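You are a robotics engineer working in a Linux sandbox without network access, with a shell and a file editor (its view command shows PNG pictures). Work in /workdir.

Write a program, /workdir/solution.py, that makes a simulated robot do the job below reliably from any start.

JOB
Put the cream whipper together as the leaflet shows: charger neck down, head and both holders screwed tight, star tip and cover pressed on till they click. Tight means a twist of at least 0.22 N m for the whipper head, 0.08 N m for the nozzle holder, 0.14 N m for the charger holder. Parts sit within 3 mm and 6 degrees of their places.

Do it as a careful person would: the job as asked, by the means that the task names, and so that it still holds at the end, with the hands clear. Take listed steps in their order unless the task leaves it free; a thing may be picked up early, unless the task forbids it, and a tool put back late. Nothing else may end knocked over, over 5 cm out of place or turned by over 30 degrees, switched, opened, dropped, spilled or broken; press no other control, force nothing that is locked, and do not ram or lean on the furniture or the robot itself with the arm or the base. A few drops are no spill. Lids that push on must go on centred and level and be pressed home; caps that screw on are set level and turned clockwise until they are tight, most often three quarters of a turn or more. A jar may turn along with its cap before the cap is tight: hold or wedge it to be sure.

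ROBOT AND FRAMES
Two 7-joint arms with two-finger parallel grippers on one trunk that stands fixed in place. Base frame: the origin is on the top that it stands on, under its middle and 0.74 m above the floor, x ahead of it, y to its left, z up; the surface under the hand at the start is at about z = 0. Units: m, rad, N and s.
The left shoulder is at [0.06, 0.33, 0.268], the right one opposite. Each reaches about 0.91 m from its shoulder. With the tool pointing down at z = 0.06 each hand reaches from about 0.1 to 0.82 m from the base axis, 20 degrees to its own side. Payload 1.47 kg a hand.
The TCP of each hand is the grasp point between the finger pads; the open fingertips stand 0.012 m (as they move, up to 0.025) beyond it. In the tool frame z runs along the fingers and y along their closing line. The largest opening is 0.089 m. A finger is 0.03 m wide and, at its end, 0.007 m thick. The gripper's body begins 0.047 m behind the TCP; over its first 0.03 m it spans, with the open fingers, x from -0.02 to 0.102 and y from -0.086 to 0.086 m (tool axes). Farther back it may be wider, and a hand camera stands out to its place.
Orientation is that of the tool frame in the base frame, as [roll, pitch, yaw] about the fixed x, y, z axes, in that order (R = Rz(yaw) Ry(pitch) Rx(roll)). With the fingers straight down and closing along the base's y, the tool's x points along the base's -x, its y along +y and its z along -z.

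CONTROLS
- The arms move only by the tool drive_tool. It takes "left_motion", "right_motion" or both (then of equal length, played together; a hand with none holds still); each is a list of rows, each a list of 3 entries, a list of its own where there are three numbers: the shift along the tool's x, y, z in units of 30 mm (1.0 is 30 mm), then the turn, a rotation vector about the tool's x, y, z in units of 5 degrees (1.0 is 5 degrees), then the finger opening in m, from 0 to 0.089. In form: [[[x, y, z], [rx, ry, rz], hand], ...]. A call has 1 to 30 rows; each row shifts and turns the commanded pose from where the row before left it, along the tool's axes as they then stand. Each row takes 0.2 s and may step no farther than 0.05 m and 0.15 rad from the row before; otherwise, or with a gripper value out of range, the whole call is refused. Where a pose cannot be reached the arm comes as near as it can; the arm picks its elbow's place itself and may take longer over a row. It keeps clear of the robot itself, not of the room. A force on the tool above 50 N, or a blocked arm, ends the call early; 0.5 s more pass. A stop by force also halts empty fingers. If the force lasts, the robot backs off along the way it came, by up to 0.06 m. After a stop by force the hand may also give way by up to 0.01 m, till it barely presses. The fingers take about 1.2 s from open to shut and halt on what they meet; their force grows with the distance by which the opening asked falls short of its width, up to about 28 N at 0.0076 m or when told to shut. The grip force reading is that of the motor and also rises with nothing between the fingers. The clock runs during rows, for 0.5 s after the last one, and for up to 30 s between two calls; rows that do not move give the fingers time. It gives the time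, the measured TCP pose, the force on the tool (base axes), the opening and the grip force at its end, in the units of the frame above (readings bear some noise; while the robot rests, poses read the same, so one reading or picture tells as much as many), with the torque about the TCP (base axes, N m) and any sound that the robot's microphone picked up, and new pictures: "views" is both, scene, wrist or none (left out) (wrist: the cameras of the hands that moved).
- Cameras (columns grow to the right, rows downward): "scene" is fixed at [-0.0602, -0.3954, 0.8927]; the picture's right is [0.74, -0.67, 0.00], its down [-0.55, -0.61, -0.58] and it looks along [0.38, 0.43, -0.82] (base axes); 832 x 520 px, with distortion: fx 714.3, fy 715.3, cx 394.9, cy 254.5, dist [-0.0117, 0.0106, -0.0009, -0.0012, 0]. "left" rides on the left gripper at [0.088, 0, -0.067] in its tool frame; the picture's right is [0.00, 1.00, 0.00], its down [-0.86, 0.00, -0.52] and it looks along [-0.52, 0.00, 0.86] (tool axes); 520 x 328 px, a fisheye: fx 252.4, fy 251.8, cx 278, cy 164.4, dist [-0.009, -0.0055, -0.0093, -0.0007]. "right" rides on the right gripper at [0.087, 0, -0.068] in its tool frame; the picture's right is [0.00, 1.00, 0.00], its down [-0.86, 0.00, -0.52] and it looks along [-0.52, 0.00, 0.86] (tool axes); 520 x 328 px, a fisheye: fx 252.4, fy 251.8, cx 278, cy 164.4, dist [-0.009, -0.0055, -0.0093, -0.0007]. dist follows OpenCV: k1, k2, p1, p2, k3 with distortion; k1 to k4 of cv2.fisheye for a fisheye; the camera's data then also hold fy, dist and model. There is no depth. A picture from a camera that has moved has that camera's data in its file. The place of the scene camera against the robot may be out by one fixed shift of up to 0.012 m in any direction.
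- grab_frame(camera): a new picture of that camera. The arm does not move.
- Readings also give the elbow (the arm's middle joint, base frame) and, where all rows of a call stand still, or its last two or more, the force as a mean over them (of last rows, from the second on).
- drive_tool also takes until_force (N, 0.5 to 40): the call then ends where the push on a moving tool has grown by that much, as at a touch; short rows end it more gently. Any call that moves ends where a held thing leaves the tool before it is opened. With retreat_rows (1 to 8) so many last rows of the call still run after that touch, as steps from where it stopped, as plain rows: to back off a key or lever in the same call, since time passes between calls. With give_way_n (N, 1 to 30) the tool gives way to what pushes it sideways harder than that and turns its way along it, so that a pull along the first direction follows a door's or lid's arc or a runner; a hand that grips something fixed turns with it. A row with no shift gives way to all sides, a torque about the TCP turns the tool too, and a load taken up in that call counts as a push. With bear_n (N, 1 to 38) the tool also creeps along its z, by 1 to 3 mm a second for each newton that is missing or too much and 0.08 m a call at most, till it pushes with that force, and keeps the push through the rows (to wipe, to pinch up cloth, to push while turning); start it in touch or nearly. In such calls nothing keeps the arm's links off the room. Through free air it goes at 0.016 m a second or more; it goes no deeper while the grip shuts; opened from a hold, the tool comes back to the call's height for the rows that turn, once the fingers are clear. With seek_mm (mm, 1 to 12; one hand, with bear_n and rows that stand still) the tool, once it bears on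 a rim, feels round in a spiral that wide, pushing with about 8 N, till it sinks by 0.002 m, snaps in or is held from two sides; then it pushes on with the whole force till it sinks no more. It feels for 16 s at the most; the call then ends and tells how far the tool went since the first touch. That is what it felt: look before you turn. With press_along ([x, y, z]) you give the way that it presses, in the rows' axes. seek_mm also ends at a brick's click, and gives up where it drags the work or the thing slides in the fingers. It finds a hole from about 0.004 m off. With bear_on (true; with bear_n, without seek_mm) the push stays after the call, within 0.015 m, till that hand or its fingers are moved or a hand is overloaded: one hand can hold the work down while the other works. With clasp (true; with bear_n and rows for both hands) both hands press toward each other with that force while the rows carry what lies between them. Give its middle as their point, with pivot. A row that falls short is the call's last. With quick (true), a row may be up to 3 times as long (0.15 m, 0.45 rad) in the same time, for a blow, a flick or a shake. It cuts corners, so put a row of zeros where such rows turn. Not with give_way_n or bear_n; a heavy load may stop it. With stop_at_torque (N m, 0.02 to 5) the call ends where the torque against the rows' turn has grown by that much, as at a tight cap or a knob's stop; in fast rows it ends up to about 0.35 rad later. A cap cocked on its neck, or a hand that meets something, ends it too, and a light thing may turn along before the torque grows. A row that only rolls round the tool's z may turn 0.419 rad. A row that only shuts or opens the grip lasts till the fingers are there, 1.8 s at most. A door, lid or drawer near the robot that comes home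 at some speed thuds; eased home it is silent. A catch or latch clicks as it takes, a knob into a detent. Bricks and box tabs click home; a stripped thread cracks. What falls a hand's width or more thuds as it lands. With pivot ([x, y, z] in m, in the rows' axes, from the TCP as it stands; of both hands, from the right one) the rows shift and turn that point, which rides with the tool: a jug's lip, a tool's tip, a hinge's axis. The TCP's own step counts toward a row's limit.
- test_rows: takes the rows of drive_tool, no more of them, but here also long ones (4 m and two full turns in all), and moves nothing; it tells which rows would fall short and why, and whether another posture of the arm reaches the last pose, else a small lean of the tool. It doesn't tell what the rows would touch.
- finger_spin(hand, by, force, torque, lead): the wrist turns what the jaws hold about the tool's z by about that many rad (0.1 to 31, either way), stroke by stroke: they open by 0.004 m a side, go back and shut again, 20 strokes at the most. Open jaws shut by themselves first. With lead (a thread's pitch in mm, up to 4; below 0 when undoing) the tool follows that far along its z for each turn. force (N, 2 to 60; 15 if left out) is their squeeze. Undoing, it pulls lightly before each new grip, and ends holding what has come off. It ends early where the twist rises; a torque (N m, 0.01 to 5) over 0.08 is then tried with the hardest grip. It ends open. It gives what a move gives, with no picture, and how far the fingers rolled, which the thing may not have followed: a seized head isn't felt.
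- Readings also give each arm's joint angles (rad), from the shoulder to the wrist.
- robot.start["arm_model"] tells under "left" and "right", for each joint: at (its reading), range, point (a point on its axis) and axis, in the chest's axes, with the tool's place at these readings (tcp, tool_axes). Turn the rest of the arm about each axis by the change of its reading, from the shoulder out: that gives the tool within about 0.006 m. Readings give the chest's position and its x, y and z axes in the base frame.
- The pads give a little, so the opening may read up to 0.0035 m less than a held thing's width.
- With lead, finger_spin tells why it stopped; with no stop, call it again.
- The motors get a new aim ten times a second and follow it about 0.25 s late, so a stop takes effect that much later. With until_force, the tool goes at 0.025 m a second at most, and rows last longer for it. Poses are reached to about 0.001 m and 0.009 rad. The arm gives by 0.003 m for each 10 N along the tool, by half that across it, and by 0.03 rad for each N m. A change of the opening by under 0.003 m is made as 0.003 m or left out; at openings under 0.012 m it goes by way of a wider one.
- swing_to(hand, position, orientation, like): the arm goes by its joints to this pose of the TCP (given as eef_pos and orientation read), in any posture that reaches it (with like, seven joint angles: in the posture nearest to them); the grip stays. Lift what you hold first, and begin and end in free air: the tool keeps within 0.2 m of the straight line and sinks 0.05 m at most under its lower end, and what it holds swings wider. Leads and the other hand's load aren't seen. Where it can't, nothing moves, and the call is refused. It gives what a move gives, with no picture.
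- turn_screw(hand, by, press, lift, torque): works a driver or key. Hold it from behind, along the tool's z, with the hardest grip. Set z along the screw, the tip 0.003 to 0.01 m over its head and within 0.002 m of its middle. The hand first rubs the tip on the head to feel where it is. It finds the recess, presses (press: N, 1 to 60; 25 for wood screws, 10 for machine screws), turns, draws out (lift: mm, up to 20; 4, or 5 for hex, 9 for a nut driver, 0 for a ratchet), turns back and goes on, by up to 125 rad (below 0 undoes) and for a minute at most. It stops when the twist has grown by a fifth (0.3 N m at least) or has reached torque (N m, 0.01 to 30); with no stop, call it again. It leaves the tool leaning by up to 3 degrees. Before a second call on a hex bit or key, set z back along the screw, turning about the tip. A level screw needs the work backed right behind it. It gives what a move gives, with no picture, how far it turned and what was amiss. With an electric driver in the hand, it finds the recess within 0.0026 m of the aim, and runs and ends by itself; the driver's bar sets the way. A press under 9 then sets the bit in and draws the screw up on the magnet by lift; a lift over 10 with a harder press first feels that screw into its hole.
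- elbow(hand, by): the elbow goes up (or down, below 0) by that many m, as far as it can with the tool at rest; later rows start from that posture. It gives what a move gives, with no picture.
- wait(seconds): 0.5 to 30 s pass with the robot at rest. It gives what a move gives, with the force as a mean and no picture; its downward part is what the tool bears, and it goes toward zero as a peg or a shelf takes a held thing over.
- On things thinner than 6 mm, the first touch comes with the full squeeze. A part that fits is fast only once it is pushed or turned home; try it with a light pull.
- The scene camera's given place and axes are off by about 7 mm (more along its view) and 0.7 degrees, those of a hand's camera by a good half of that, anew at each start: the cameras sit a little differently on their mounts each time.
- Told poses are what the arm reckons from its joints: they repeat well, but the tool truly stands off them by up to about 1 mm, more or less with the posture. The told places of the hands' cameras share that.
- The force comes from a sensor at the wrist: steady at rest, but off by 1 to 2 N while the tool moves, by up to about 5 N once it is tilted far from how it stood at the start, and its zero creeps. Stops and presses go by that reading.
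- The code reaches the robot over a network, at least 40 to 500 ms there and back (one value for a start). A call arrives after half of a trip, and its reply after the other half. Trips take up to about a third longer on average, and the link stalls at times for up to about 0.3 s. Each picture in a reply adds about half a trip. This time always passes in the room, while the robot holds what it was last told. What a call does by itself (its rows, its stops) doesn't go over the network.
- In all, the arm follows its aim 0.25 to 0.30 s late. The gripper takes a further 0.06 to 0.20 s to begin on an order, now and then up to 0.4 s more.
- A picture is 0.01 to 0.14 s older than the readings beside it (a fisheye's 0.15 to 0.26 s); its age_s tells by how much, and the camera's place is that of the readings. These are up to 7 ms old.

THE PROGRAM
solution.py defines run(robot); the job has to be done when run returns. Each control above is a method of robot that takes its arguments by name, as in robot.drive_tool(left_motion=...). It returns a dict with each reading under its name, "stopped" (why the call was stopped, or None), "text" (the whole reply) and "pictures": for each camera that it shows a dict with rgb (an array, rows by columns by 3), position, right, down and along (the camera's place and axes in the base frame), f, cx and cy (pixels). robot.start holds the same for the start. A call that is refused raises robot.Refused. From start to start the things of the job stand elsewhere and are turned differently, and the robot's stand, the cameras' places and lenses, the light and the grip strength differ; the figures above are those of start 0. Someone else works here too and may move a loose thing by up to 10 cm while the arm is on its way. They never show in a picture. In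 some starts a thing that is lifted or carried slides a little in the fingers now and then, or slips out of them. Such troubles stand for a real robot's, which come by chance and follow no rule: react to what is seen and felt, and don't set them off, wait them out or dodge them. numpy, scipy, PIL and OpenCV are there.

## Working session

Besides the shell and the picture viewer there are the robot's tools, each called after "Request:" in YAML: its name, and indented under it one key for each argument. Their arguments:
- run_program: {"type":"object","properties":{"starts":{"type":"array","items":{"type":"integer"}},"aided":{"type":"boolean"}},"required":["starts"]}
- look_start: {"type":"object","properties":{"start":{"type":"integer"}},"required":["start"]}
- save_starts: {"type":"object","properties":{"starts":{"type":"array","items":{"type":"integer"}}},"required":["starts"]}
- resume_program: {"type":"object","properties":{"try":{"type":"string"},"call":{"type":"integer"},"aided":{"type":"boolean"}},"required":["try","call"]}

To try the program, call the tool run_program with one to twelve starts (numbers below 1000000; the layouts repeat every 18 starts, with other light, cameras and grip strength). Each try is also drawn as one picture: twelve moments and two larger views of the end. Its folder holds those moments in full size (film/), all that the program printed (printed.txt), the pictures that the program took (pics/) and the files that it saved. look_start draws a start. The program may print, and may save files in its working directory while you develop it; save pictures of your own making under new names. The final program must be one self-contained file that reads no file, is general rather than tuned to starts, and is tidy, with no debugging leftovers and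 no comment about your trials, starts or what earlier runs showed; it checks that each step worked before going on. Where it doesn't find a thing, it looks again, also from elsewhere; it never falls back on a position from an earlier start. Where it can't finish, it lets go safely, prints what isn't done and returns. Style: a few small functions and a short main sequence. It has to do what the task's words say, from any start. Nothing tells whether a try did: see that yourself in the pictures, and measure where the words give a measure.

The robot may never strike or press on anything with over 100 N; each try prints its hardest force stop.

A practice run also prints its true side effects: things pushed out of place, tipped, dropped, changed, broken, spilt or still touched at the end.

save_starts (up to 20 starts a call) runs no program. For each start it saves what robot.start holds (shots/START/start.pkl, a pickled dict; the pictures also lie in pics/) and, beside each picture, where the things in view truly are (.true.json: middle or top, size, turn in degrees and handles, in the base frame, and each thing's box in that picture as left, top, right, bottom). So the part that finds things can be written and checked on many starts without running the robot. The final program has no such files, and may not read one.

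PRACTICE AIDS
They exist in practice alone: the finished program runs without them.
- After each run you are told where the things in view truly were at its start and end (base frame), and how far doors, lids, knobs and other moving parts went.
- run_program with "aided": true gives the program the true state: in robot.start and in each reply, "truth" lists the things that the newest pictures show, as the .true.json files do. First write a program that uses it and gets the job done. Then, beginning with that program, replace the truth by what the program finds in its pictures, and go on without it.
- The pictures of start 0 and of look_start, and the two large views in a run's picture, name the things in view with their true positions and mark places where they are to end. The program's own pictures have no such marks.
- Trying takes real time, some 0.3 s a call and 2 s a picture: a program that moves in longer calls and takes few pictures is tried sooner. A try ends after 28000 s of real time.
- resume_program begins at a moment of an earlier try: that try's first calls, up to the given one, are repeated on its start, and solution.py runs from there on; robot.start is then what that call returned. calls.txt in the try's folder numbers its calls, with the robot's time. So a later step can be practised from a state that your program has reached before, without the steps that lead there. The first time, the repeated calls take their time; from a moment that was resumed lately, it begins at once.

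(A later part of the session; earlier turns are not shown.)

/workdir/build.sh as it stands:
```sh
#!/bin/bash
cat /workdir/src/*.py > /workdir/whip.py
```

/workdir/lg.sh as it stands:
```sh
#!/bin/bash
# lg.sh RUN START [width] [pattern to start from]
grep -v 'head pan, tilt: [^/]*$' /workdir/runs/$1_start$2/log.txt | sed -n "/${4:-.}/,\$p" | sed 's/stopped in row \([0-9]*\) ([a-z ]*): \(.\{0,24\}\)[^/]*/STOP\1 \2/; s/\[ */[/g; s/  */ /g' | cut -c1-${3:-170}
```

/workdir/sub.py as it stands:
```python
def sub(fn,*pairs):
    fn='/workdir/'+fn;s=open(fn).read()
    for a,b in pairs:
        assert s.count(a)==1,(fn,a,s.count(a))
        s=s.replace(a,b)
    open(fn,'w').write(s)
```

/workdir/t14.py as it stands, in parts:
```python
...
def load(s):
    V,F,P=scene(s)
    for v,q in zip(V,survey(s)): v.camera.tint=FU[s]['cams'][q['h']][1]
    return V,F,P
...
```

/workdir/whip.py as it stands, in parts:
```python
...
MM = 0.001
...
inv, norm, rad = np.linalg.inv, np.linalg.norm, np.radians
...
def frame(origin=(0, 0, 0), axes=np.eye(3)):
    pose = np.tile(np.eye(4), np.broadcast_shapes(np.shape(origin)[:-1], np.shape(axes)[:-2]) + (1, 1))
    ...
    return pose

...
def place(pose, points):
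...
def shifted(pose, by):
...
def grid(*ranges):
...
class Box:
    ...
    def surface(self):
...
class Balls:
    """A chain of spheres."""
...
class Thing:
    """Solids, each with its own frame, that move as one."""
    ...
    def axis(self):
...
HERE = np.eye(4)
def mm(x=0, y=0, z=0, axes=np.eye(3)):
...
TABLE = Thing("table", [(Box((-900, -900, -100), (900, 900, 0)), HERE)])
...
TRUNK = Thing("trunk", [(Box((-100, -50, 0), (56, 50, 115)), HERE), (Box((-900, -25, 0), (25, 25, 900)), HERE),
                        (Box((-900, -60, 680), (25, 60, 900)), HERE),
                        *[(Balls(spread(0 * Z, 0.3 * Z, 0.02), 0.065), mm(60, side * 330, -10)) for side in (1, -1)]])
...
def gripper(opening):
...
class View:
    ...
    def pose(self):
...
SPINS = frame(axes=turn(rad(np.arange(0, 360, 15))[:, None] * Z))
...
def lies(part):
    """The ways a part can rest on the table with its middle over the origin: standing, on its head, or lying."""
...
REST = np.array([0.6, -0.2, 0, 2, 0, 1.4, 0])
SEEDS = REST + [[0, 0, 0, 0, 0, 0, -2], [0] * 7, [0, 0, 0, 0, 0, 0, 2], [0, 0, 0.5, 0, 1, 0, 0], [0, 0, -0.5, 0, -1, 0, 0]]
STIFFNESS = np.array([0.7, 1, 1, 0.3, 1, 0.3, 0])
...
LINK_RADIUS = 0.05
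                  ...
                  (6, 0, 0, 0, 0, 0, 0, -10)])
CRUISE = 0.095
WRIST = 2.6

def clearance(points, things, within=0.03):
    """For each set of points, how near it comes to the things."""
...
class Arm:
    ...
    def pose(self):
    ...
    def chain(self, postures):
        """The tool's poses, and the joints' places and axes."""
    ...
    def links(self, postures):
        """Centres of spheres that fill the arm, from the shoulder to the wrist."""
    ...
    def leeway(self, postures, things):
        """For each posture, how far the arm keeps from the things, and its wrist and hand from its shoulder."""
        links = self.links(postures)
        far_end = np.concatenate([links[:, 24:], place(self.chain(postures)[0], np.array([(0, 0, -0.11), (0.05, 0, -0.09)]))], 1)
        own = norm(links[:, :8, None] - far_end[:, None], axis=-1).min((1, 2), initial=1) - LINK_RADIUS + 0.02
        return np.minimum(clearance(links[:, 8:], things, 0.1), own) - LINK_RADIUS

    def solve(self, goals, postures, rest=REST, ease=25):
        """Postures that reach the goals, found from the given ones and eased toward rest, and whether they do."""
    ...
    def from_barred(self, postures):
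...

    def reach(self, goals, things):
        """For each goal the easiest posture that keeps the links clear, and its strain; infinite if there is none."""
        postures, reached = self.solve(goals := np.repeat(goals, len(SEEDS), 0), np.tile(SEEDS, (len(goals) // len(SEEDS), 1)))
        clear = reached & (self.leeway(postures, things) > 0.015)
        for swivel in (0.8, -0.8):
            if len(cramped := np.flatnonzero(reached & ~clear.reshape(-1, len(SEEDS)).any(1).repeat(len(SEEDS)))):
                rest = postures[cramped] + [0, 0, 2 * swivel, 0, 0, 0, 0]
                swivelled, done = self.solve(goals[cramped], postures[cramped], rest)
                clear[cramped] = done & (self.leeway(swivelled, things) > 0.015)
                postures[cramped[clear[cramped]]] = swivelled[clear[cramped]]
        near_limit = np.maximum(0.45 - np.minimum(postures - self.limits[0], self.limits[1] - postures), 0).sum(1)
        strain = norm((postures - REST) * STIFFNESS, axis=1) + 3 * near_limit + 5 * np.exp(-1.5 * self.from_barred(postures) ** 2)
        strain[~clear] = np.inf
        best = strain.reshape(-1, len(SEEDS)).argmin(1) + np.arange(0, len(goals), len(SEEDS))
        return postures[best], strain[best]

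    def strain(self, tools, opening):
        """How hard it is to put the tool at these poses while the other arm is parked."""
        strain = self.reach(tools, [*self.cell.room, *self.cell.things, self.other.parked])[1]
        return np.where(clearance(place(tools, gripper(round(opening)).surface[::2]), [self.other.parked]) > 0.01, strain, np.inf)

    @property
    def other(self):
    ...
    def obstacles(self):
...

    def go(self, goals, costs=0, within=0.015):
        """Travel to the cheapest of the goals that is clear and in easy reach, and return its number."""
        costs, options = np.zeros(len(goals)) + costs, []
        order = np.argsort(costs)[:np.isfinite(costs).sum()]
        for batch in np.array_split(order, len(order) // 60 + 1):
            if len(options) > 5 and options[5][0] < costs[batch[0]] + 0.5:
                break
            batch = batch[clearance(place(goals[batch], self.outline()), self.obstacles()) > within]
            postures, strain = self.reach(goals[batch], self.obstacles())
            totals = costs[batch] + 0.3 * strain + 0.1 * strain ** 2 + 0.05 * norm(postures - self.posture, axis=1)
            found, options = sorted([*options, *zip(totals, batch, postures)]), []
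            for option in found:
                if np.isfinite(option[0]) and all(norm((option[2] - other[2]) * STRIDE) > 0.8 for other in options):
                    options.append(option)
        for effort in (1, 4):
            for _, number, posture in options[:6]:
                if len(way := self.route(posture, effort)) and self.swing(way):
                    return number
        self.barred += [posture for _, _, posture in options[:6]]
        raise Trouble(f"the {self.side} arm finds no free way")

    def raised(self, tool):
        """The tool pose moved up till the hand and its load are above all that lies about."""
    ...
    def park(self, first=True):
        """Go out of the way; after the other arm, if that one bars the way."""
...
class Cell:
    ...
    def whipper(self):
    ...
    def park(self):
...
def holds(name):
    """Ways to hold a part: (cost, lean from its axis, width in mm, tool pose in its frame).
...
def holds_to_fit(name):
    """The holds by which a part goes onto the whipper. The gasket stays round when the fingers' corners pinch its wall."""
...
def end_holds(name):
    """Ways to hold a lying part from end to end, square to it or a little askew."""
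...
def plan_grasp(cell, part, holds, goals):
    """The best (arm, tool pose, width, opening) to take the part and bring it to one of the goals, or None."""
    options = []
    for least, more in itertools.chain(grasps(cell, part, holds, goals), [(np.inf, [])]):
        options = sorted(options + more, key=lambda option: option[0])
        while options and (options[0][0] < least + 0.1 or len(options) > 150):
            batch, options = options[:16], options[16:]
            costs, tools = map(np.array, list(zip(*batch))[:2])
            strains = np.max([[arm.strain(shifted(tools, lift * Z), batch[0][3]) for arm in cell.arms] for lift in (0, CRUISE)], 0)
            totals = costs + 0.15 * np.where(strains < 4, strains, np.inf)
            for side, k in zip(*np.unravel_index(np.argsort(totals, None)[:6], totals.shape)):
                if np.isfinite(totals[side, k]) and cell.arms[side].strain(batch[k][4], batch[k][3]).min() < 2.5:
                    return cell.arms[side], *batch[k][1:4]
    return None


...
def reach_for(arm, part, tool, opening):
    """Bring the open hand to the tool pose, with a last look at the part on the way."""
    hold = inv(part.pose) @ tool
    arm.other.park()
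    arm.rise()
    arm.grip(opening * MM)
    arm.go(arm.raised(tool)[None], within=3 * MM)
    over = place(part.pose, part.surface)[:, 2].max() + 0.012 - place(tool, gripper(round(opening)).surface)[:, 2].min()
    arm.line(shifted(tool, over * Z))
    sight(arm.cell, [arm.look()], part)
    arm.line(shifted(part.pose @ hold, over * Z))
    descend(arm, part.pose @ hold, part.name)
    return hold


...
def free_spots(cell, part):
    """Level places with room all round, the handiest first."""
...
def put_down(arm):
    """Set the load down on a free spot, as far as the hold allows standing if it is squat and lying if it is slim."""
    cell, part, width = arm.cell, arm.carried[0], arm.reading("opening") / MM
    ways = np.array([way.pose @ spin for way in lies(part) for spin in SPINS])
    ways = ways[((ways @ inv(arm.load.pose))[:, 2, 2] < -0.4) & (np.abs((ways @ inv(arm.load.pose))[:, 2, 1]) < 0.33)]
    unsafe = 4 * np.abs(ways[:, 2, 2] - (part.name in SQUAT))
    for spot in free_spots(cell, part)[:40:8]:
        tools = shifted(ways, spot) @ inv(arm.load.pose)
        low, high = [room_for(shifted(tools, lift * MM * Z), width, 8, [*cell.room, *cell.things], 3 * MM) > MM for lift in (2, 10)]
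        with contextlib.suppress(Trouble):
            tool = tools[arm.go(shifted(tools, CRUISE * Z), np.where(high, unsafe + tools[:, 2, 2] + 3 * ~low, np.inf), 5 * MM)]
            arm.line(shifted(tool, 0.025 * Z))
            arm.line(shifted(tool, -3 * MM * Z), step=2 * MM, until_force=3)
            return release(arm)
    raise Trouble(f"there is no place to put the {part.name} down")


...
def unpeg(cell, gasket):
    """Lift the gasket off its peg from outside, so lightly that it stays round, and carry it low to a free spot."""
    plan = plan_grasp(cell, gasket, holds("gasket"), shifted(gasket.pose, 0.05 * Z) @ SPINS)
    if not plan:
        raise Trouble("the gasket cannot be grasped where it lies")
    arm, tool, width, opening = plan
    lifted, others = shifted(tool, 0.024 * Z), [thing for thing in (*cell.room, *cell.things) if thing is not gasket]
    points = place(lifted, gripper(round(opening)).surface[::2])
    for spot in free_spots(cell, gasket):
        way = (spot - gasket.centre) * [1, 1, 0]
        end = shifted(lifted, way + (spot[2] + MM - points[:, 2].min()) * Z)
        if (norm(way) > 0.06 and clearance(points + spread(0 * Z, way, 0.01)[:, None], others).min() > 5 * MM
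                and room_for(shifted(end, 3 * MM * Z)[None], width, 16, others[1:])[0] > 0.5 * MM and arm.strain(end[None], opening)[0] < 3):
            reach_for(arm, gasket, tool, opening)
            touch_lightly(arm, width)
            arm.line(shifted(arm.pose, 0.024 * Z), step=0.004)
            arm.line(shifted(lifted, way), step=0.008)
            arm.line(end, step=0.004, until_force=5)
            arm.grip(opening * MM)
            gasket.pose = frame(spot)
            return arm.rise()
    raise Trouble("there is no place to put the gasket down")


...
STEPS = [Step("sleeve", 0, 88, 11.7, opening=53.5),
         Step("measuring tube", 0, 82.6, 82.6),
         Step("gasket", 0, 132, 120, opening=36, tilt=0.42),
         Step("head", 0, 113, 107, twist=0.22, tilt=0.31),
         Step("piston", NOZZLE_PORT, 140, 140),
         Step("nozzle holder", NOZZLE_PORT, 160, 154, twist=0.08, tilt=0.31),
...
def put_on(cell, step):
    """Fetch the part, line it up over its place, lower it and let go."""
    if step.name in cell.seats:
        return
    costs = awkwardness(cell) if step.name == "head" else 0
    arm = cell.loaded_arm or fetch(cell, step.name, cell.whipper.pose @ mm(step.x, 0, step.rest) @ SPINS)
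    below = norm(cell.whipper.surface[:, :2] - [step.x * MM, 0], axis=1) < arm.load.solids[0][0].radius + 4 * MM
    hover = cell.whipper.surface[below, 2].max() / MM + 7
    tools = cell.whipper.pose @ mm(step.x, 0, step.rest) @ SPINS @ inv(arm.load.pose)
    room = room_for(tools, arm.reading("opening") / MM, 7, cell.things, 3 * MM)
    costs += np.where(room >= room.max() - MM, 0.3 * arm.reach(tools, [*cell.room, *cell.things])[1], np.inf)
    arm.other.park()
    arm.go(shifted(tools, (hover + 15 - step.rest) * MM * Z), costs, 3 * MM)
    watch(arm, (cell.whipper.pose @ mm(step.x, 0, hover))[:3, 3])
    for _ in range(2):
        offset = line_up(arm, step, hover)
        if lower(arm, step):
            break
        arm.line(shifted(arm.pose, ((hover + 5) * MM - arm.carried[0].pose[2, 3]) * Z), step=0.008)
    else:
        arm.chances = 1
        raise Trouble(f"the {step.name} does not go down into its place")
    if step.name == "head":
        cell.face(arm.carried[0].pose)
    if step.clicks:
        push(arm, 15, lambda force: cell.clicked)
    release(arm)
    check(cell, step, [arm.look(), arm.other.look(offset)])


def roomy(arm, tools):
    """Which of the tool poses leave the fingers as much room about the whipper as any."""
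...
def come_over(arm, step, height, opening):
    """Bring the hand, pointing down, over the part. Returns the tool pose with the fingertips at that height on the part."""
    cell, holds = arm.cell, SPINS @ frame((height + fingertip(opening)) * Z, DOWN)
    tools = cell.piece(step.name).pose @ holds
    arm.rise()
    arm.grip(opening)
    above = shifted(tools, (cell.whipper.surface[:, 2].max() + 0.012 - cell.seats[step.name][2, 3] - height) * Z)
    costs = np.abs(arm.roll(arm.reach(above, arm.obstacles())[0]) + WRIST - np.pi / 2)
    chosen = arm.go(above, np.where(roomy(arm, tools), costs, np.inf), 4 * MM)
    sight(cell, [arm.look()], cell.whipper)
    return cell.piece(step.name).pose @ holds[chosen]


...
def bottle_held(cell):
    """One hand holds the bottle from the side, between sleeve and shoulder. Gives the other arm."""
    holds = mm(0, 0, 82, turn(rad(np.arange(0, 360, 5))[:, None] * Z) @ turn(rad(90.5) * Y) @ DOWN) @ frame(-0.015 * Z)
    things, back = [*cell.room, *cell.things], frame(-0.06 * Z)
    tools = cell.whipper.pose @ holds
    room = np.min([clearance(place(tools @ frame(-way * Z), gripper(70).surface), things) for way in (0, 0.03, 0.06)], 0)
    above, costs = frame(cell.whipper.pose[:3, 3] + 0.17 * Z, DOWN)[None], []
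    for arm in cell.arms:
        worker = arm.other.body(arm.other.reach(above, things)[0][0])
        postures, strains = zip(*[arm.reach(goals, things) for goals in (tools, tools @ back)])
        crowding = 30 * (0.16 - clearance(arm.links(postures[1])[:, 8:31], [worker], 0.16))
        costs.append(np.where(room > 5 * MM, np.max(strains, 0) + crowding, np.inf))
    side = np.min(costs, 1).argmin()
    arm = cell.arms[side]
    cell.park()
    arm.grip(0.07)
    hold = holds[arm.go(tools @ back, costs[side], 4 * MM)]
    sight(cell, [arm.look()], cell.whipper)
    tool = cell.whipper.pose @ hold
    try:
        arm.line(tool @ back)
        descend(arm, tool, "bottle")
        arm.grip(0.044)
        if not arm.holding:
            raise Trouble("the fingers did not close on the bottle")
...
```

```bash
cd /workdir && sed -n '836,852p' runs/049_start15/calls.txt | cut -c1-330; grep -E '^  #8(3[6-9]|4[0-9]|5[0-2]) ' runs/049_start15/calls_full.txt | cut -c1-230; ./lg.sh 049 15 200 '=== star tip' | head -14
```

```text
836 1404.7 s swing_to
837 1406.7 s drive_tool
838 1408.5 s swing_to
839 1410.8 s swing_to
840 1412.3 s swing_to
841 1413.5 s drive_tool
842 1414.6 s wait
843 1414.8 s grab_frame
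844 1416.6 s drive_tool
845 1418.5 s drive_tool
846 1420.2 s drive_tool
847 1421.7 s drive_tool
848 1423.2 s drive_tool
849 1425.3 s swing_to
850 1427.0 s swing_to
851 1428.7 s swing_to
852 1429.7 s swing_to
  #836 1403s w2848 reach_for swing r  p[ 271.4 -316.9  248.1] F[ 0.1  0.3 -0.7] Mz0.020 o88.7 g0 j7 -1.20 
  #837 1405s w2851 reach_for swing r  p[ 219.9 -520.4  349.8] F[ 0.   0.1 -0.8] Mz0.010 o88.7 g0 j7 -2.02 
  #838 1407s w2852 reach_for drive l  p[219.7 519.7 350.1] F[ 0.5  1.3 -0.3] Mz0.000 o35.7 g0 j7 -2.02 
  #839 1408s w2854 reach_for swing l  p[449.2 273.5 314.4] F[-0.2  1.3 -0.5] Mz-0.040 o35.7 g0 j7 -1.76 
  #840 1411s w2856 reach_for swing l  p[408.7 -62.5 209.4] F[ 0.1  1.  -0.4] Mz-0.020 o35.7 g0 j7 -1.52 
  #841 1412s w2858 reach_for swing l  p[ 156.  -248.8  124.1] F[-0.5  1.  -0.5] Mz0.050 o35.7 g0 j7 -1.25 
  #842 1414s w2859 reach_for drive l  p[ 157.4 -249.3   71.2] F[ 0.3  0.9 -0.7] Mz0.000 o35.7 g0 j7 -1.33 
  #843 1415s w2860 look wait r {'seconds': 0.5} p[ 220.1 -520.   349.8] F[ 0.1  0.  -0.6] Mz0.010 o88.7 g0 j7 -2.02 
  #845 1417s w2863 reach_for drive l  p[ 157.8 -248.1   70.5] F[ 0.1  0.9 -0.5] Mz0.020 o35.7 g0 j7 -1.32 
  #846 1418s w2868 reach_for drive l {'until_force': 5} p[ 157.  -247.5   40.3] F[ 0.   1.3 -0.3] Mz0.030 o35.7 g0 j7 -1.35 the left forearm leant on something, up to 22 N
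  #847 1420s w2876 pick drive l  p[ 157.2 -247.3   40. ] F[-0.1  1.  -0.2] Mz0.030 o19.7 g28 j7 -1.35 
  #848 1422s w2882 pick drive l  p[ 157.1 -246.5   51.3] F[ 0.   1.  -0.4] Mz0.020 o19.7 g28 j7 -1.33 
  #849 1423s w2888 pick drive l  p[ 157.  -246.7  126.5] F[ 0.   1.1 -0.4] Mz0.030 o19.7 g28 j7 -1.22 
  #850 1425s w2892 put_on swing l  p[ 198.5 -200.   121.8] F[-0.2  0.9 -0.6] Mz0.070 o19.7 g28 j7 -0.59 
  #851 1427s w2896 put_on swing l  p[ 230.8 -113.7  169.4] F[ 0.3  1.  -0.8] Mz0.090 o19.7 g28 j7 0.03 
  #852 1429s w2899 put_on swing l  p[248.2   1.2 265.9] F[ 0.2  1.1 -1.2] Mz0.150 o19.7 g28 j7 0.67 
=== star tip #822 t1378 wall2819
 note star tip 0.61 at[156.7 -246.2 17.9] err[-0.3 -1.2 0.9] tilt100/99
 #835 review star tip cpu0
 plan star tip left lean60 z-1 w19+16 cpu4
 #844 sight star tip 0.62 d[1.3 2. 0. ] err[1. 0.8 0.9] tilt100/99
 #846 1418s w2868 reach_for drive l {'until_force': 5} p[157. -247.5 40.3] F[0. 1.3 -0.3] Mz0.030 o35.7 g0 j7 -1.35 the left forearm leant on something, up to 22 N
 #849 picked star tip o19.7
 #860 sight whipper 0.36 d[-2.7 -0.1 0. ] err[-1.1 -0.3 0. ] tilt0/0
 #860 find_in_hand star tip 0.45 d[0.3 0. -1.1] err[0.5 -0.3 1. ] tilt0/2 | whipper 0.52 d[0.6 -0. -0. ] err[1.6 0.8 0. ] tilt0/0 rel[-17.6 1. 214. ] tilt0.3
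 #865 find_in_hand star tip 0.50 d[0.3 0.1 -0.7] err[0.7 0.7 0.6] tilt1/1 | whipper 0.50 d[0.4 -0. -0. ] err[1.3 0.9 0. ] tilt0/0 rel[-18.1 0.2 199.6] tilt0.6
 #875 lower True z191.3 F[0.4 0.8 -1.3]
 #883 push<15 clicked False z202.0
 #889 inspect star tip 0.56 d[0.3 0.2 -0.3] err[0.9 -0. 0.2] tilt2/3 | whipper 0.52 d[0.8 0.7 0. ] err[1.1 0.6 0. ] tilt0/0 rel[-17.9 0.1 190.2] tilt1.6
 #889 > press_home
```

```bash
cd /workdir && cat > /tmp/a1.py <<'EOF'
import pickle,sys,warnings
warnings.simplefilter('ignore')
sys.path.insert(0,'/workdir')
from whip import *
np.set_printoptions(precision=2,suppress=True,linewidth=200)
c,n,tr=pickle.load(open('runs/049_start15/ck_star_tip.pkl','rb'))
p=c.parts['star tip'];print(p.centre)
st=STEPS[8]
plan=plan_grasp(c,p,holds_to_fit('star tip'),c.whipper.pose@mm(st.x,0,st.rest)@SPINS)
arm,tool=plan[:2];print(arm.side,tool)
for lift in (0.085,0.03,0):
    q,s=arm.reach(shifted(tool,lift*Z)[None],[*c.room,*c.things,arm.other.parked])
    print(lift,q,s,[(t.name,round(float(arm.leeway(q,[t])[0]),3)) for t in (TRUNK,c.whipper,arm.other.parked)])
    if lift==0.085: q0=q
q=q0
for lift in (0.06,0.03,0):
    q,ok=arm.solve(shifted(tool,lift*Z)[None],q,ease=0)
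    print('follow',lift,q,[(t.name,round(float(arm.leeway(q,[t])[0]),3)) for t in (TRUNK,c.whipper,arm.other.parked)])
print(arm.links(q)[0][8::2])
EOF
python /tmp/a1.py; ls runs/049_start15/film runs/049_start15/pics | head -30; ls runs/049_start15/o084*
```

```text
[ 0.16 -0.25  0.02]
left [[-0.15 -0.98 -0.14  0.16]
 [-0.75  0.21 -0.63 -0.25]
 [ 0.64  0.01 -0.77  0.04]
 [ 0.    0.    0.    1.  ]]
0.085 [[ 0.62  0.42  0.86  2.24  0.76 -0.03 -1.21]] [1.37] [('trunk', 0.05), ('whipper', 0.022), ('arm', 0.05)]
0.03 [[ 1.12  0.47  0.35  2.06  1.67  0.1  -2.03]] [1.91] [('trunk', 0.033), ('whipper', 0.049), ('arm', 0.05)]
0 [[ 1.27  0.53  0.19  2.02  1.86  0.16 -2.19]] [2.09] [('trunk', 0.028), ('whipper', 0.04), ('arm', 0.05)]
follow 0.06 [[ 0.61  0.52  0.88  2.23  0.75 -0.11 -1.26]] [('trunk', 0.05), ('whipper', 0.009), ('arm', 0.05)]
follow 0.03 [[ 0.6   0.64  0.89  2.22  0.72 -0.2  -1.3 ]] [('trunk', 0.05), ('whipper', -0.004), ('arm', 0.05)]
follow 0 [[ 0.6   0.75  0.9   2.21  0.68 -0.28 -1.33]] [('trunk', 0.05), ('whipper', -0.018), ('arm', 0.05)]
[[ 0.19  0.21  0.43]
 [ 0.24  0.17  0.45]
 [ 0.28  0.18  0.42]
 [ 0.27  0.11  0.39]
 [ 0.25  0.07  0.39]
 [ 0.22  0.06  0.41]
 [ 0.19  0.02  0.36]
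 [ 0.17  0.    0.3 ]
 [ 0.17  0.    0.24]
 [ 0.15 -0.02  0.21]
 [ 0.13 -0.04  0.2 ]
 [ 0.12 -0.07  0.22]
 [ 0.17 -0.08  0.23]
 [ 0.19 -0.11  0.21]
 [ 0.18 -0.15  0.16]]
runs/049_start15/film:
00_0s.png
01_41s.png
02_119s.png
03_176s.png
04_281s.png
05_387s.png
06_593s.png
07_824s.png
08_1023s.png
09_1196s.png
10_1477s.png
11_1697s.png

runs/049_start15/pics:
000_left.json
000_left.png
000_right.json
000_right.png
000_scene.json
000_scene.png
006_left.json
006_left.png
009_left.json
009_left.png
013_left.json
013_left.png
016_left.json
016_left.png
020_left.json
runs/049_start15/o0844_sight_star_tip.jpg
```

```bash
cd /workdir && cat > /tmp/a2.py <<'EOF'
import pickle,sys,warnings
warnings.simplefilter('ignore')
sys.path.insert(0,'/workdir')
from whip import *
np.set_printoptions(precision=3,suppress=True,linewidth=200)
c,n,tr=pickle.load(open('runs/049_start4/ck_measuring_tube.pkl','rb'))
L,R=c.arms
def show(arm,q,op,tag):
    q=np.array([q]);T=arm.chain(q)[0][0];H=place(T,gripper(op).surface);lk=arm.links(q)[0]
    mast=Thing('mast',TRUNK.solids[:3]);own=Thing('own',[TRUNK.solids[3 if arm is L else 4]]);oth=Thing('oth',[TRUNK.solids[4 if arm is L else 3]])
    up=Thing('up',[(Balls(lk[:14],0.05),HERE)])
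    print(tag,arm.side,'tcp',T[:3,3],'z',T[:3,2],'\n   hand:',[(t.name,round(float(clearance(H,[t],0.2))*1e3)) for t in (mast,own,oth,arm.other.parked,up)],
      '\n   links:',[(t.name,round(float(clearance(lk[8:],[t],0.2)-0.05)*1e3)) for t in (mast,own,oth,arm.other.parked)],'leeway',arm.leeway(q,[TABLE]))
show(R,[0.93,0.46,0.38,1.87,0.65,1.0,-2.45],50,'REF')
show(R,[0.57,0.02,0.12,2.01,0.33,1.22,-2.3],50,'ok')
show(R,[0.61,0.28,0.9,2.37,0.23,0.11,2.7],57,'REF')
show(R,[0.32,-0.11,0.5,2.35,0.06,0.64,1.12],57,'ok')
show(L,[1.48,-1.16,0.77,2.77,-0.08,1.7,-1.33],50,'REF')
show(L,[1.58,-0.82,0.46,2.84,0.03,1.51,-0.62],50,'ok')
show(L,[0.91,-1.23,0.06,3.01,0.16,1.53,-2.58],89,'REF')
show(L,[0.93,-1.14,0.02,2.64,0.12,1.8,-2.53],89,'ok')
print(L.limits)
print(c.parts['measuring tube'].pose)
EOF
python /tmp/a2.py; grep -h REFUSED runs/04[5-7]_start*/log.txt | cut -c1-120 | sed 's/#[0-9]*//' | sort | uniq -c; cat probe1.py | head -50
```

```text
REF right tcp [0.097 0.219 0.13 ] z [-0.629  0.146 -0.764] 
   hand: [('mast', 120), ('own', 200), ('oth', 8), ('arm', 16), ('up', 200)] 
   links: [('mast', 113), ('own', 120), ('oth', 77), ('arm', 45)] leeway [0.05]
ok right tcp [0.367 0.01  0.234] z [-0.261  0.182 -0.948] 
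   hand: [('mast', 200), ('own', 200), ('oth', 200), ('arm', 200), ('up', 200)] 
   links: [('mast', 150), ('own', 118), ('oth', 150), ('arm', 150)] leeway [0.05]
REF right tcp [0.083 0.21  0.124] z [-0.177  0.484 -0.857] 
   hand: [('mast', 46), ('own', 200), ('oth', 35), ('arm', 12), ('up', 200)] 
   links: [('mast', 22), ('own', 119), ('oth', 88), ('arm', 39)] leeway [0.05]
ok right tcp [0.383 0.016 0.188] z [ 0.18   0.169 -0.969] 
   hand: [('mast', 200), ('own', 200), ('oth', 200), ('arm', 200), ('up', 200)] 
   links: [('mast', 150), ('own', 118), ('oth', 150), ('arm', 150)] leeway [0.05]
REF left tcp [0.067 0.196 0.248] z [ 0.724  0.103 -0.682] 
   hand: [('mast', 94), ('own', 7), ('oth', 200), ('arm', 200), ('up', 16)] 
   links: [('mast', 96), ('own', 85), ('oth', 150), ('arm', 150)] leeway [0.05]
ok left tcp [0.041 0.193 0.166] z [ 0.391  0.318 -0.864] 
   hand: [('mast', 62), ('own', 34), ('oth', 200), ('arm', 200), ('up', 57)] 
   links: [('mast', 39), ('own', 91), ('oth', 150), ('arm', 150)] leeway [0.05]
REF left tcp [0.109 0.209 0.165] z [-0.182  0.071 -0.981] 
   hand: [('mast', 111), ('own', 17), ('oth', 200), ('arm', 200), ('up', -7)] 
   links: [('mast', 150), ('own', 41), ('oth', 150), ('arm', 150)] leeway [0.021]
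ok left tcp [0.11  0.209 0.285] z [-0.173  0.069 -0.982] 
   hand: [('mast', 111), ('own', 20), ('oth', 200), ('arm', 200), ('up', 58)] 
   links: [('mast', 150), ('own', 109), ('oth', 150), ('arm', 150)] leeway [0.05]
[[-3.054 -2.025 -3.054 -0.052 -3.054 -1.658 -3.054]
 [ 3.054  2.059  3.054  3.159  3.054  3.107  3.054]]
[[-0.159  0.11  -0.981  0.103]
 [ 0.169 -0.976 -0.137  0.228]
 [-0.973 -0.188  0.136  0.016]
 [ 0.     0.     0.     1.   ]]
     21    swing_to REFUSED it found no way there; nothing moved
import sys; sys.path.insert(0,'/workdir')
import pickle,numpy as np
from whip import *
def run(robot):
    cell=Cell(robot);out=[]
    def shot():
        r=robot.grab_frame(camera='scene');out.append((r['pictures']['scene'],[a.posture for a in cell.arms]))
    cell.room=[TABLE,TRUNK,WALL.at(frame(0.43*X)),UNSEEN]
    for arm in cell.arms:
        arm.other.park()
        for x,y,z,yaw,tilt,roll in [(0.3,-0.05,0.24,0,0,0),(0.3,-0.1,0.24,-90,50,0),(0.3,-0.1,0.22,-90,90,0),(0.35,0.1,0.23,0,60,0),(0.35,0.05,0.23,-45,90,90),(0.3,0.1,0.25,90,30,0),(0.3,0.0,0.25,180,30,0)]:
            axes=turn(arm.outward*rad(yaw)*Z)@turn(-rad(tilt)*Y)@DOWN@turn(rad(roll)*Z)
            try: arm.go(frame((x,arm.outward*y,z),axes)[None]);shot()
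            except Trouble as e: print(e)
    pickle.dump((out,robot.start['arm_model']),open('arms.pkl','wb'))
```

```bash
cd /workdir && sed -n 85,231p src/a_geometry.py
```

```text
class Lathe:
    """A turned solid. Its outline is (radius, height) in mm, counterclockwise."""
    CELL, MARGIN = 0.2 * MM, 4 * MM

    def __init__(self, *outline):
        self.outline = np.array(outline, float) * MM
        self.sides = [(a, b) for a, b in zip(self.outline, np.roll(self.outline, -1, 0)) if a[0] + b[0] > 0]
        self.radius, self.height = self.outline.max(0)
        self.low = np.array([0, self.outline[:, 1].min() - self.MARGIN])
        cells = grid(*[np.arange(a, b + self.MARGIN, self.CELL) for a, b in zip(self.low, self.outline.max(0))])
        gap, inside = np.inf, False
        for a, b in self.sides:
            along = np.clip((cells - a) @ (b - a) / ((b - a) @ (b - a)), 0, 1)[..., None]
            gap = np.minimum(gap, norm(cells - a - along * (b - a), axis=-1))
            if a[1] != b[1]:
                wall = np.interp(cells[..., 1], *np.array(sorted([a[::-1].tolist(), b[::-1].tolist()])).T)
                inside ^= ((a[1] > cells[..., 1]) != (b[1] > cells[..., 1])) & (cells[..., 0] < wall)
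        self.field = np.where(inside, -gap, gap)
        self.surface = np.vstack([self.ring(r, z, 4 * MM) for a, b in self.sides for r, z in spread(a, b, 4 * MM)])

    @staticmethod
    def ring(radius, height, step):
        count = int(np.clip(2 * np.pi * radius / step, 8, 48))
        return heading(np.arange(count) * 2 * np.pi / count) * radius + height * Z

    def gap(self, points):
        cell = (np.stack([np.hypot(points[..., 0], points[..., 1]), points[..., 2]], -1) - self.low) / self.CELL
        near = np.clip(cell, 0, np.array(self.field.shape) - 1)
        index = (near + 0.5).astype(int)
        return self.field[index[..., 0], index[..., 1]] + norm(cell - near, axis=-1) * self.CELL

    def contour(self, eye, step=2 * MM):
        """Points and tangents of the rims and the outline as seen from eye."""
        normals = [unit(np.array([b[1] - a[1], a[0] - b[0]])) for a, b in self.sides]
        reach, bearing = np.hypot(*eye[:2]), np.arctan2(eye[1], eye[0])
        points, tangents = [], []
        for k, ((a, b), normal) in enumerate(zip(self.sides, normals)):
            level = normal @ (a - [0, eye[2]])
            if abs(level) < abs(normal[0]) * reach and normal @ [1, 0] > 0:
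                for out in heading(bearing + np.array([1, -1]) * np.arccos(level / (normal[0] * reach))):
                    line = spread(a, b, step) @ [out, Z]
                    points.append(line)
                    tangents.append(np.tile(unit((b - a) @ [out, Z]), (len(line), 1)))
            before = normals[k - 1]
            if a[0] > 0 and before[0] * normal[1] > before[1] * normal[0]:
                rim = self.ring(*a, step)
                sight = np.c_[rim[:, :2] @ eye[:2] / a[0] - a[0], np.full(len(rim), eye[2] - a[1])]
                faces = (sight @ before > 0).astype(int) + (sight @ normal > 0)
                rim = rim[(faces == 1) | (faces == 2) & (before @ normal < 0.5)]
                points.append(rim)
                tangents.append(unit(np.cross(Z, rim)))
        return np.vstack(points), np.vstack(tangents)


class Box:
    """A block between two corners, in mm."""

    def __init__(self, low, high):
        self.low, self.high = np.array(low) * MM, np.array(high) * MM

    @property
    def surface(self):
        step = max(self.high - self.low) / 9
        cells = grid(*[np.linspace(a, b, 2 + int((b - a) / step)) for a, b in zip(self.low, self.high)]).reshape(-1, 3)
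        return cells[self.gap(cells) > -1e-6]

    def gap(self, points):
        out = np.maximum(self.low - points, points - self.high)
        return norm(np.maximum(out, 0), axis=-1) + np.minimum(out.max(-1), 0)

    def contour(self, eye, step=8 * MM):
        """Points and tangents of those edges of the top face that stand against the background."""
        corners = np.array([self.low, self.high])[[[0, 0, 1], [1, 0, 1], [1, 1, 1], [0, 1, 1]], range(3)]
        points, tangents = [np.zeros((0, 3))], [np.zeros((0, 3))]
        for a, b in zip(corners, np.roll(corners, -1, 0)):
            if np.cross(b - a, Z) @ (eye - a) < 0 < eye[2] - a[2]:
                points.append(spread(a, b, step))
                tangents.append(np.tile(unit(b - a), (len(points[-1]), 1)))
        return np.vstack(points), np.vstack(tangents)


class Slab(Box):
    """A block whose whole outline shows."""

    def contour(self, eye, step=2 * MM):
        ends, facing = np.array([self.low, self.high]), np.array([eye < self.low, eye > self.high])
        edges = [[ends[np.roll([end, j, i], k), range(3)] for end in (0, 1)]
                 for k, i, j in itertools.product(range(3), (0, 1), (0, 1)) if facing[i, k - 1] != facing[j, k - 2]]
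        lines = [spread(a, b, step)[1:-1] for a, b in edges]
        return np.vstack(lines), np.vstack([np.tile(unit(b - a), (len(line), 1)) for (a, b), line in zip(edges, lines)])


class Balls:
    """A chain of spheres."""

    def __init__(self, centres, radius):
        self.centres, self.radius = centres, radius
        self.surface = np.vstack([centres + radius * side for side in (X, Y, Z, -X, -Y, -Z)])

    def gap(self, points):
        return norm(points[..., None, :] - self.centres, axis=-1).min(-1) - self.radius


class Thing:
    """Solids, each with its own frame, that move as one."""

    def __init__(self, name, solids, pose=np.eye(4)):
        self.name, self.solids, self.pose = name, solids, pose
        self.surface = np.vstack([place(at, solid.surface) for solid, at in solids])
        self.corners = [place(at, grid(*zip(solid.surface.min(0) - 2 * MM, solid.surface.max(0) + 2 * MM)).reshape(-1, 3))
                        for solid, at in solids]
        self.middle = (self.surface.min(0) + self.surface.max(0)) / 2
        self.size = norm(self.surface - self.middle, axis=1).max() + 3 * MM

    def at(self, pose):
        other = copy.copy(self)
        other.pose = pose
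        return other

    @property
    def centre(self):
        return self.pose[:3, :3] @ self.middle + self.pose[:3, 3]

    @property
    def axis(self):
        return self.pose[:3, 2]

    def gap(self, points, within=0.03):
        """How far the points lie from the thing; far ones count as `within`."""
        flat = points.reshape(-1, 3).T
        gaps = np.full(flat.shape[1], float(within))
        for (solid, at), corners in zip(self.solids, self.corners):
            box, near = place(self.pose, corners), np.ones(len(gaps), bool)
            for values, low, high in zip(flat, box.min(0) - within, box.max(0) + within):
                near &= (low < values) & (values < high)
            if near.any():
                gaps[near] = np.minimum(gaps[near], solid.gap(place(inv(self.pose @ at), flat.T[near])))
        return gaps.reshape(points.shape[:-1])

    def contour(self, eye):
        points, tangents = [], []
        for solid, at in self.solids:
            pose = self.pose @ at
            p, t = solid.contour((eye - pose[:3, 3]) @ pose[:3, :3])
            points.append(place(pose, p))
            tangents.append(t @ pose[:3, :3].T)
        return np.vstack(points), np.vstack(tangents)
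```

```bash
cd /workdir && cat > /tmp/e1.py <<'EOF'
from sub import sub
sub('src/d_arms.py',
('''        """For each posture, how far the arm keeps from the things, and its wrist and hand from its shoulder."""
        links = self.links(postures)
        far_end = np.concatenate([links[:, 24:], place(self.chain(postures)[0], np.array([(0, 0, -0.11), (0.05, 0, -0.09)]))], 1)
        own = norm(links[:, :8, None] - far_end[:, None], axis=-1).min((1, 2), initial=1) - LINK_RADIUS + 0.02
        return np.minimum(clearance(links[:, 8:], things, 0.1), own) - LINK_RADIUS
''','''        """For each posture, how far the arm keeps from the things, and its wrist and hand from the upper arm and the trunk."""
        links, hand = self.links(postures), place(self.chain(postures)[0], HAND_CORNERS)
        own = [norm(links[:, :end, None] - points[:, None], axis=-1).min((1, 2), initial=1) - size
               for end, points, size in [(8, links[:, 24:], 0.03), (14, hand, 0.01)]]
        return np.min([*own, clearance(links[:, 8:], things, 0.1), clearance(hand, [TRUNK], 0.05) + LINK_RADIUS], 0) - LINK_RADIUS
'''),
('''CRUISE = 0.095
''','''HAND_CORNERS = np.vstack([place(at, grid(*zip(box.low, box.high)).reshape(-1, 3)) for box, at in gripper(60).solids[8:12]])
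CRUISE = 0.095
'''),
('''    def reach(self, goals, things):
        """For each goal the easiest posture that keeps the links clear, and its strain; infinite if there is none."""
        postures, reached = self.solve(goals := np.repeat(goals, len(SEEDS), 0), np.tile(SEEDS, (len(goals) // len(SEEDS), 1)))
        clear = reached & (self.leeway(postures, things) > 0.015)
        for swivel in (0.8, -0.8):
            if len(cramped := np.flatnonzero(reached & ~clear.reshape(-1, len(SEEDS)).any(1).repeat(len(SEEDS)))):
                rest = postures[cramped] + [0, 0, 2 * swivel, 0, 0, 0, 0]
                swivelled, done = self.solve(goals[cramped], postures[cramped], rest)
                clear[cramped] = done & (self.leeway(swivelled, things) > 0.015)
                postures[cramped[clear[cramped]]] = swivelled[clear[cramped]]
        near_limit = np.maximum(0.45 - np.minimum(postures - self.limits[0], self.limits[1] - postures), 0).sum(1)
        strain = norm((postures - REST) * STIFFNESS, axis=1) + 3 * near_limit + 5 * np.exp(-1.5 * self.from_barred(postures) ** 2)
        strain[~clear] = np.inf
        best = strain.reshape(-1, len(SEEDS)).argmin(1) + np.arange(0, len(goals), len(SEEDS))
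        return postures[best], strain[best]

    def strain(self, tools, opening):
        """How hard it is to put the tool at these poses while the other arm is parked."""
        strain = self.reach(tools, [*self.cell.room, *self.cell.things, self.other.parked])[1]
        return np.where(clearance(place(tools, gripper(round(opening)).surface[::2]), [self.other.parked]) > 0.01, strain, np.inf)
''','''    def strain(self, postures, reached, things):
        """How hard the postures are for the arm; infinitely so if they fall short or bring the links near to something."""
        near_limit = np.maximum(0.45 - np.minimum(postures - self.limits[0], self.limits[1] - postures), 0).sum(1)
        strain = norm((postures - REST) * STIFFNESS, axis=1) + 3 * near_limit + 5 * np.exp(-1.5 * self.from_barred(postures) ** 2)
        return np.where(reached & (self.leeway(postures, things) > 0.015), strain, np.inf)

    def reach(self, goals, things, onward=None):
        """For each goal the easiest posture, from which the tool can also go straight on to the onward pose, and its strain."""
        def tried(rows, starts, rest):
            postures, reached = self.solve(goals[rows // len(SEEDS)], starts, rest)
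            strain = self.strain(postures, reached, things)
            if onward is not None:
                strain = np.maximum(strain, self.strain(*self.solve(onward[rows // len(SEEDS)], postures, ease=0), things))
            return postures, reached, strain

        postures, reached, strain = tried(np.arange(len(goals) * len(SEEDS)), np.tile(SEEDS, (len(goals), 1)), REST)
        easy = postures.copy()
        for swivel in (1.6, -1.6):
            if len(rows := np.flatnonzero(reached & np.isinf(strain).reshape(-1, len(SEEDS)).all(1).repeat(len(SEEDS)))):
                postures[rows], _, strain[rows] = tried(rows, easy[rows], easy[rows] + [0, 0, swivel, 0, 0, 0, 0])
        best = strain.reshape(-1, len(SEEDS)).argmin(1) + np.arange(0, len(strain), len(SEEDS))
        return postures[best], strain[best]

    def descent(self, tools, lift, opening):
        """The strain of coming down by `lift` to these tool poses while the other arm is parked."""
        above, hand = shifted(tools, lift * Z), gripper(round(opening)).surface[::2]
        room = np.min([clearance(place(poses, hand), [self.other.parked]) for poses in (above, tools)], 0)
        return np.where(room > 0.025, self.reach(above, [*self.cell.room, *self.cell.things, self.other.parked], tools)[1], np.inf)
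'''),
('''    def go(self, goals, costs=0, within=0.015):
        """Travel to the cheapest of the goals that is clear and in easy reach, and return its number."""''',
'''    def go(self, goals, costs=0, within=0.015, onward=None):
        """Travel to the cheapest of the goals that is clear and in easy reach, as is its onward pose, and return its number."""'''),
('''self.reach(goals[batch], self.obstacles())''','''self.reach(goals[batch], self.obstacles(), onward if onward is None else onward[batch])'''),
)
sub('src/f_handling.py',
('''            strains = np.max([[arm.strain(shifted(tools, lift * Z), batch[0][3]) for arm in cell.arms] for lift in (0, CRUISE)], 0)
''','''            strains = np.array([arm.descent(tools, CRUISE, batch[0][3]) for arm in cell.arms])
'''),
('cell.arms[side].strain(batch[k][4], batch[k][3]).min() < 2.5','cell.arms[side].descent(batch[k][4], 0.03, batch[k][3]).min() < 2.5'),
('arm.go(arm.raised(tool)[None], within=3 * MM)','arm.go(arm.raised(tool)[None], 0, 3 * MM, tool[None])'),
('''            tool = tools[arm.go(shifted(tools, CRUISE * Z), np.where(high, unsafe + tools[:, 2, 2] + 3 * ~low, np.inf), 5 * MM)]
''','''            costs = np.where(high, unsafe + tools[:, 2, 2] + 3 * ~low, np.inf)
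            tool = tools[arm.go(shifted(tools, CRUISE * Z), costs, 5 * MM, tools)]
'''),
('arm.strain(end[None], opening)[0] < 3','arm.descent(end[None], 0.03, opening)[0] < 3'))
sub('src/g_steps.py',
('''    costs += np.where(room >= room.max() - MM, 0.3 * arm.reach(tools, [*cell.room, *cell.things])[1], np.inf)
    arm.other.park()
    arm.go(shifted(tools, (hover + 15 - step.rest) * MM * Z), costs, 3 * MM)
''','''    arm.other.park()
    arm.go(shifted(tools, (hover + 15 - step.rest) * MM * Z), costs + np.where(room >= room.max() - MM, 0, np.inf), 3 * MM, tools)
'''),
('''    chosen = arm.go(above, np.where(roomy(arm, tools), costs, np.inf), 4 * MM)''','''    chosen = arm.go(above, np.where(roomy(arm, tools), costs, np.inf), 4 * MM, tools)'''),
('''        postures, strains = zip(*[arm.reach(goals, things) for goals in (tools, tools @ back)])
        crowding = 30 * (0.16 - clearance(arm.links(postures[1])[:, 8:31], [worker], 0.16))
        costs.append(np.where(room > 5 * MM, np.max(strains, 0) + crowding, np.inf))
''','''        postures, strain = arm.reach(tools @ back, things, tools)
        crowding = 30 * (0.16 - clearance(arm.links(postures)[:, 8:31], [worker], 0.16))
        costs.append(np.where(room > 5 * MM, strain + crowding, np.inf))
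'''),
('arm.go(tools @ back, costs[side], 4 * MM)','arm.go(tools @ back, costs[side], 4 * MM, tools)'))
EOF
python /tmp/e1.py && ./build.sh && python /tmp/a2.py | grep -E 'REF|ok|leeway' | cut -c1-150 | paste - - | sed 's/tcp.*leeway//' ; cat > /tmp/a3.py <<'EOF'
import pickle,sys,warnings,time
warnings.simplefilter('ignore')
sys.path.insert(0,'/workdir')
from whip import *
np.set_printoptions(precision=3,suppress=True,linewidth=200)
c,n,tr=pickle.load(open('runs/049_start4/ck_measuring_tube.pkl','rb'))
part=c.parts['measuring tube'];cell=c
for a in c.arms: print(a.reach(a.home[None],[TRUNK]))
spots, rising = frame(free_spots(cell, part)[:1] + 3 * MM * Z), round(part.axis[2])
for wanted in (1,0):
    way = min(lies(part), key=lambda way: abs(way.axis[2] - wanted))
    goals = np.vstack([spots @ SPINS @ way.pose @ roll for roll in SPINS[::12]])
    t=time.time();plan=plan_grasp(cell, part, holds(part.name) + end_holds(part.name), goals);print(wanted,time.time()-t,plan and (plan[0].side,plan[1:]))
EOF
python /tmp/a3.py
```

```text
REF right  [0.018]
ok right  [0.05]
REF right  [0.045]
ok right  [0.05]
REF left  [0.022]
ok left  [0.043]
REF left  [-0.016]
ok left  [0.034]
(array([[-0.177, -0.884, -0.396,  2.318, -0.304,  1.664, -2.035]]), array([1.014]))
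(array([[-0.177, -0.884, -0.396,  2.318, -0.304,  1.664, -2.035]]), array([1.014]))
1 35.40265774726868 None
0 64.98884987831116 ('left', (array([[-0.767, -0.099, -0.635,  0.098],
       [-0.238,  0.961,  0.139,  0.222],
       [ 0.596,  0.258, -0.76 ,  0.038],
       [ 0.   ,  0.   ,  0.   ,  1.   ]]), np.float64(34.0), np.float64(50.0)))
```

```bash
cd /workdir && cat > /tmp/e1.py <<'EOF'
from sub import sub
sub('src/d_arms.py',
('''HAND_CORNERS = np.vstack([place(at, grid(*zip(box.low, box.high)).reshape(-1, 3)) for box, at in gripper(60).solids[8:12]])
''','''PALM = np.vstack([grid(*np.linspace(box.low, box.high, 3).T).reshape(-1, 3) for box, _ in gripper(60).solids[8:12]])
'''),('HAND_CORNERS)','PALM)'),
('''        own = [norm(links[:, :end, None] - points[:, None], axis=-1).min((1, 2), initial=1) - size
               for end, points, size in [(8, links[:, 24:], 0.03), (14, hand, 0.01)]]''',
'''        own = [norm(links[:, :end:2, None] - points[:, None], axis=-1).min((1, 2), initial=1) - size
               for end, points, size in [(9, links[:, 24:], 0.03), (15, hand, 0.013)]]'''))
EOF
python /tmp/e1.py && ./build.sh && python /tmp/a2.py | grep -E 'REF|ok|leeway' | cut -c1-150 | paste - - | sed 's/tcp.*leeway//' ; python /tmp/a3.py; NP=2 timeout 500 python plan_test.py 4 15 | cut -c1-250
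```

```text
REF right  [0.018]
ok right  [0.05]
REF right  [0.045]
ok right  [0.05]
REF left  [0.019]
ok left  [0.043]
REF left  [-0.019]
ok left  [0.034]
(array([[-0.177, -0.884, -0.396,  2.318, -0.304,  1.664, -2.035]]), array([1.014]))
(array([[-0.177, -0.884, -0.396,  2.318, -0.304,  1.664, -2.035]]), array([1.014]))
1 36.00157451629639 None
0 67.49573683738708 ('left', (array([[-0.767, -0.099, -0.635,  0.098],
       [-0.238,  0.961,  0.139,  0.222],
       [ 0.596,  0.258, -0.76 ,  0.038],
       [ 0.   ,  0.   ,  0.   ,  1.   ]]), np.float64(34.0), np.float64(50.0)))
== 4 cpu 212 calls 766 t 1412
   sleeve: (r lean0 z33 w7+16 2s) 170s cpu7
   measuring tube: (none 8s) (none 32s) (l lean120 z21 w34+16 40s) (none 10s) (none 32s) (r lean75 z7 w34+16 3s) (r lean90 z54 w29+16 3s) 311s cpu135
   gasket: (none 0s) (r lean0 z-9 w43+16 0s) (l lean30 z9 w7+16 1s) 455s cpu10 route1 right 1s n0 watch
   head: (l lean0 z15 w57+16 0s) [hold left az50 [2.6 inf]] st297 st286 st296 st237 657s cpu10 handgap9 route1 left 1s n0 look_round route1 left 2s n0 look_round
   piston: (r lean0 z27 w10+16 1s) 714s cpu4
   nozzle holder: (l lean75 z15 w22+16 0s) [hold left az50 [2.6 inf]] st297 st295 st295 st295 938s cpu13 route1 left 2s n0 reach_for handgap30 route1 left 1s n0 look_round
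   charger: (l lean0 z41 w18+16 0s) 1002s cpu9 route1 left 2s n0 reach_for route4 left 4s n3 reach_for
   charger holder: (r lean75 z51 w30+16 0s) [hold left az50 [2.6 inf]] st296 st292 st292 st292 1214s cpu9 handgap30 route1 left 1s n0 look_round
   star tip: (l lean90 z11 w19+16 1s) 1314s cpu8 route1 left 2s n0 reach_for
   cover: (l lean90 z17 w20+16 0s) 1408s cpu5The whipper is put together.

== 15 cpu 98 calls 675 t 1258
   sleeve: (l lean30 z41 w7+16 9s) 140s cpu23 route1 left 2s n0 put_on route1 left 3s n0 put_on
   measuring tube: (l lean75 z54 w29+16 3s) 201s cpu7
   gasket: (none 0s) (r lean0 z-9 w43+16 0s) (l lean30 z9 w7+16 1s) 341s cpu11
   head: (l lean0 z15 w57+16 0s) [hold left az55 [2.7 inf]] st294 st258 st288 st249 539s cpu6 handgap9
   piston: (l lean0 z27 w10+16 1s) 597s cpu11 route1 left 3s n0 reach_for route4 left 4s n3 reach_for
   nozzle holder: (r lean90 z17 w22+16 1s) [hold left az55 [2.7 inf]] st294 st282 st283 st283 800s cpu7 route1 left 1s n0 watch handgap30
   charger: (r lean0 z41 w18+16 0s) 851s cpu2
   charger holder: (r lean90 z53 w30+16 1s) [hold left az55 [2.7 inf]] st294 st281 st282 st282 1088s cpu16 route1 right 4s n5 look_round handgap30 route1 left 1s n0 look_round route1 left 2s n0 look_round
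   star tip: (r lean60 z-1 w19+16 2s) 1171s cpu8 route1 left 1s n0 watch
   cover: (r lean90 z17 w20+16 0s) 1254s cpu4The whipper is put together.
```

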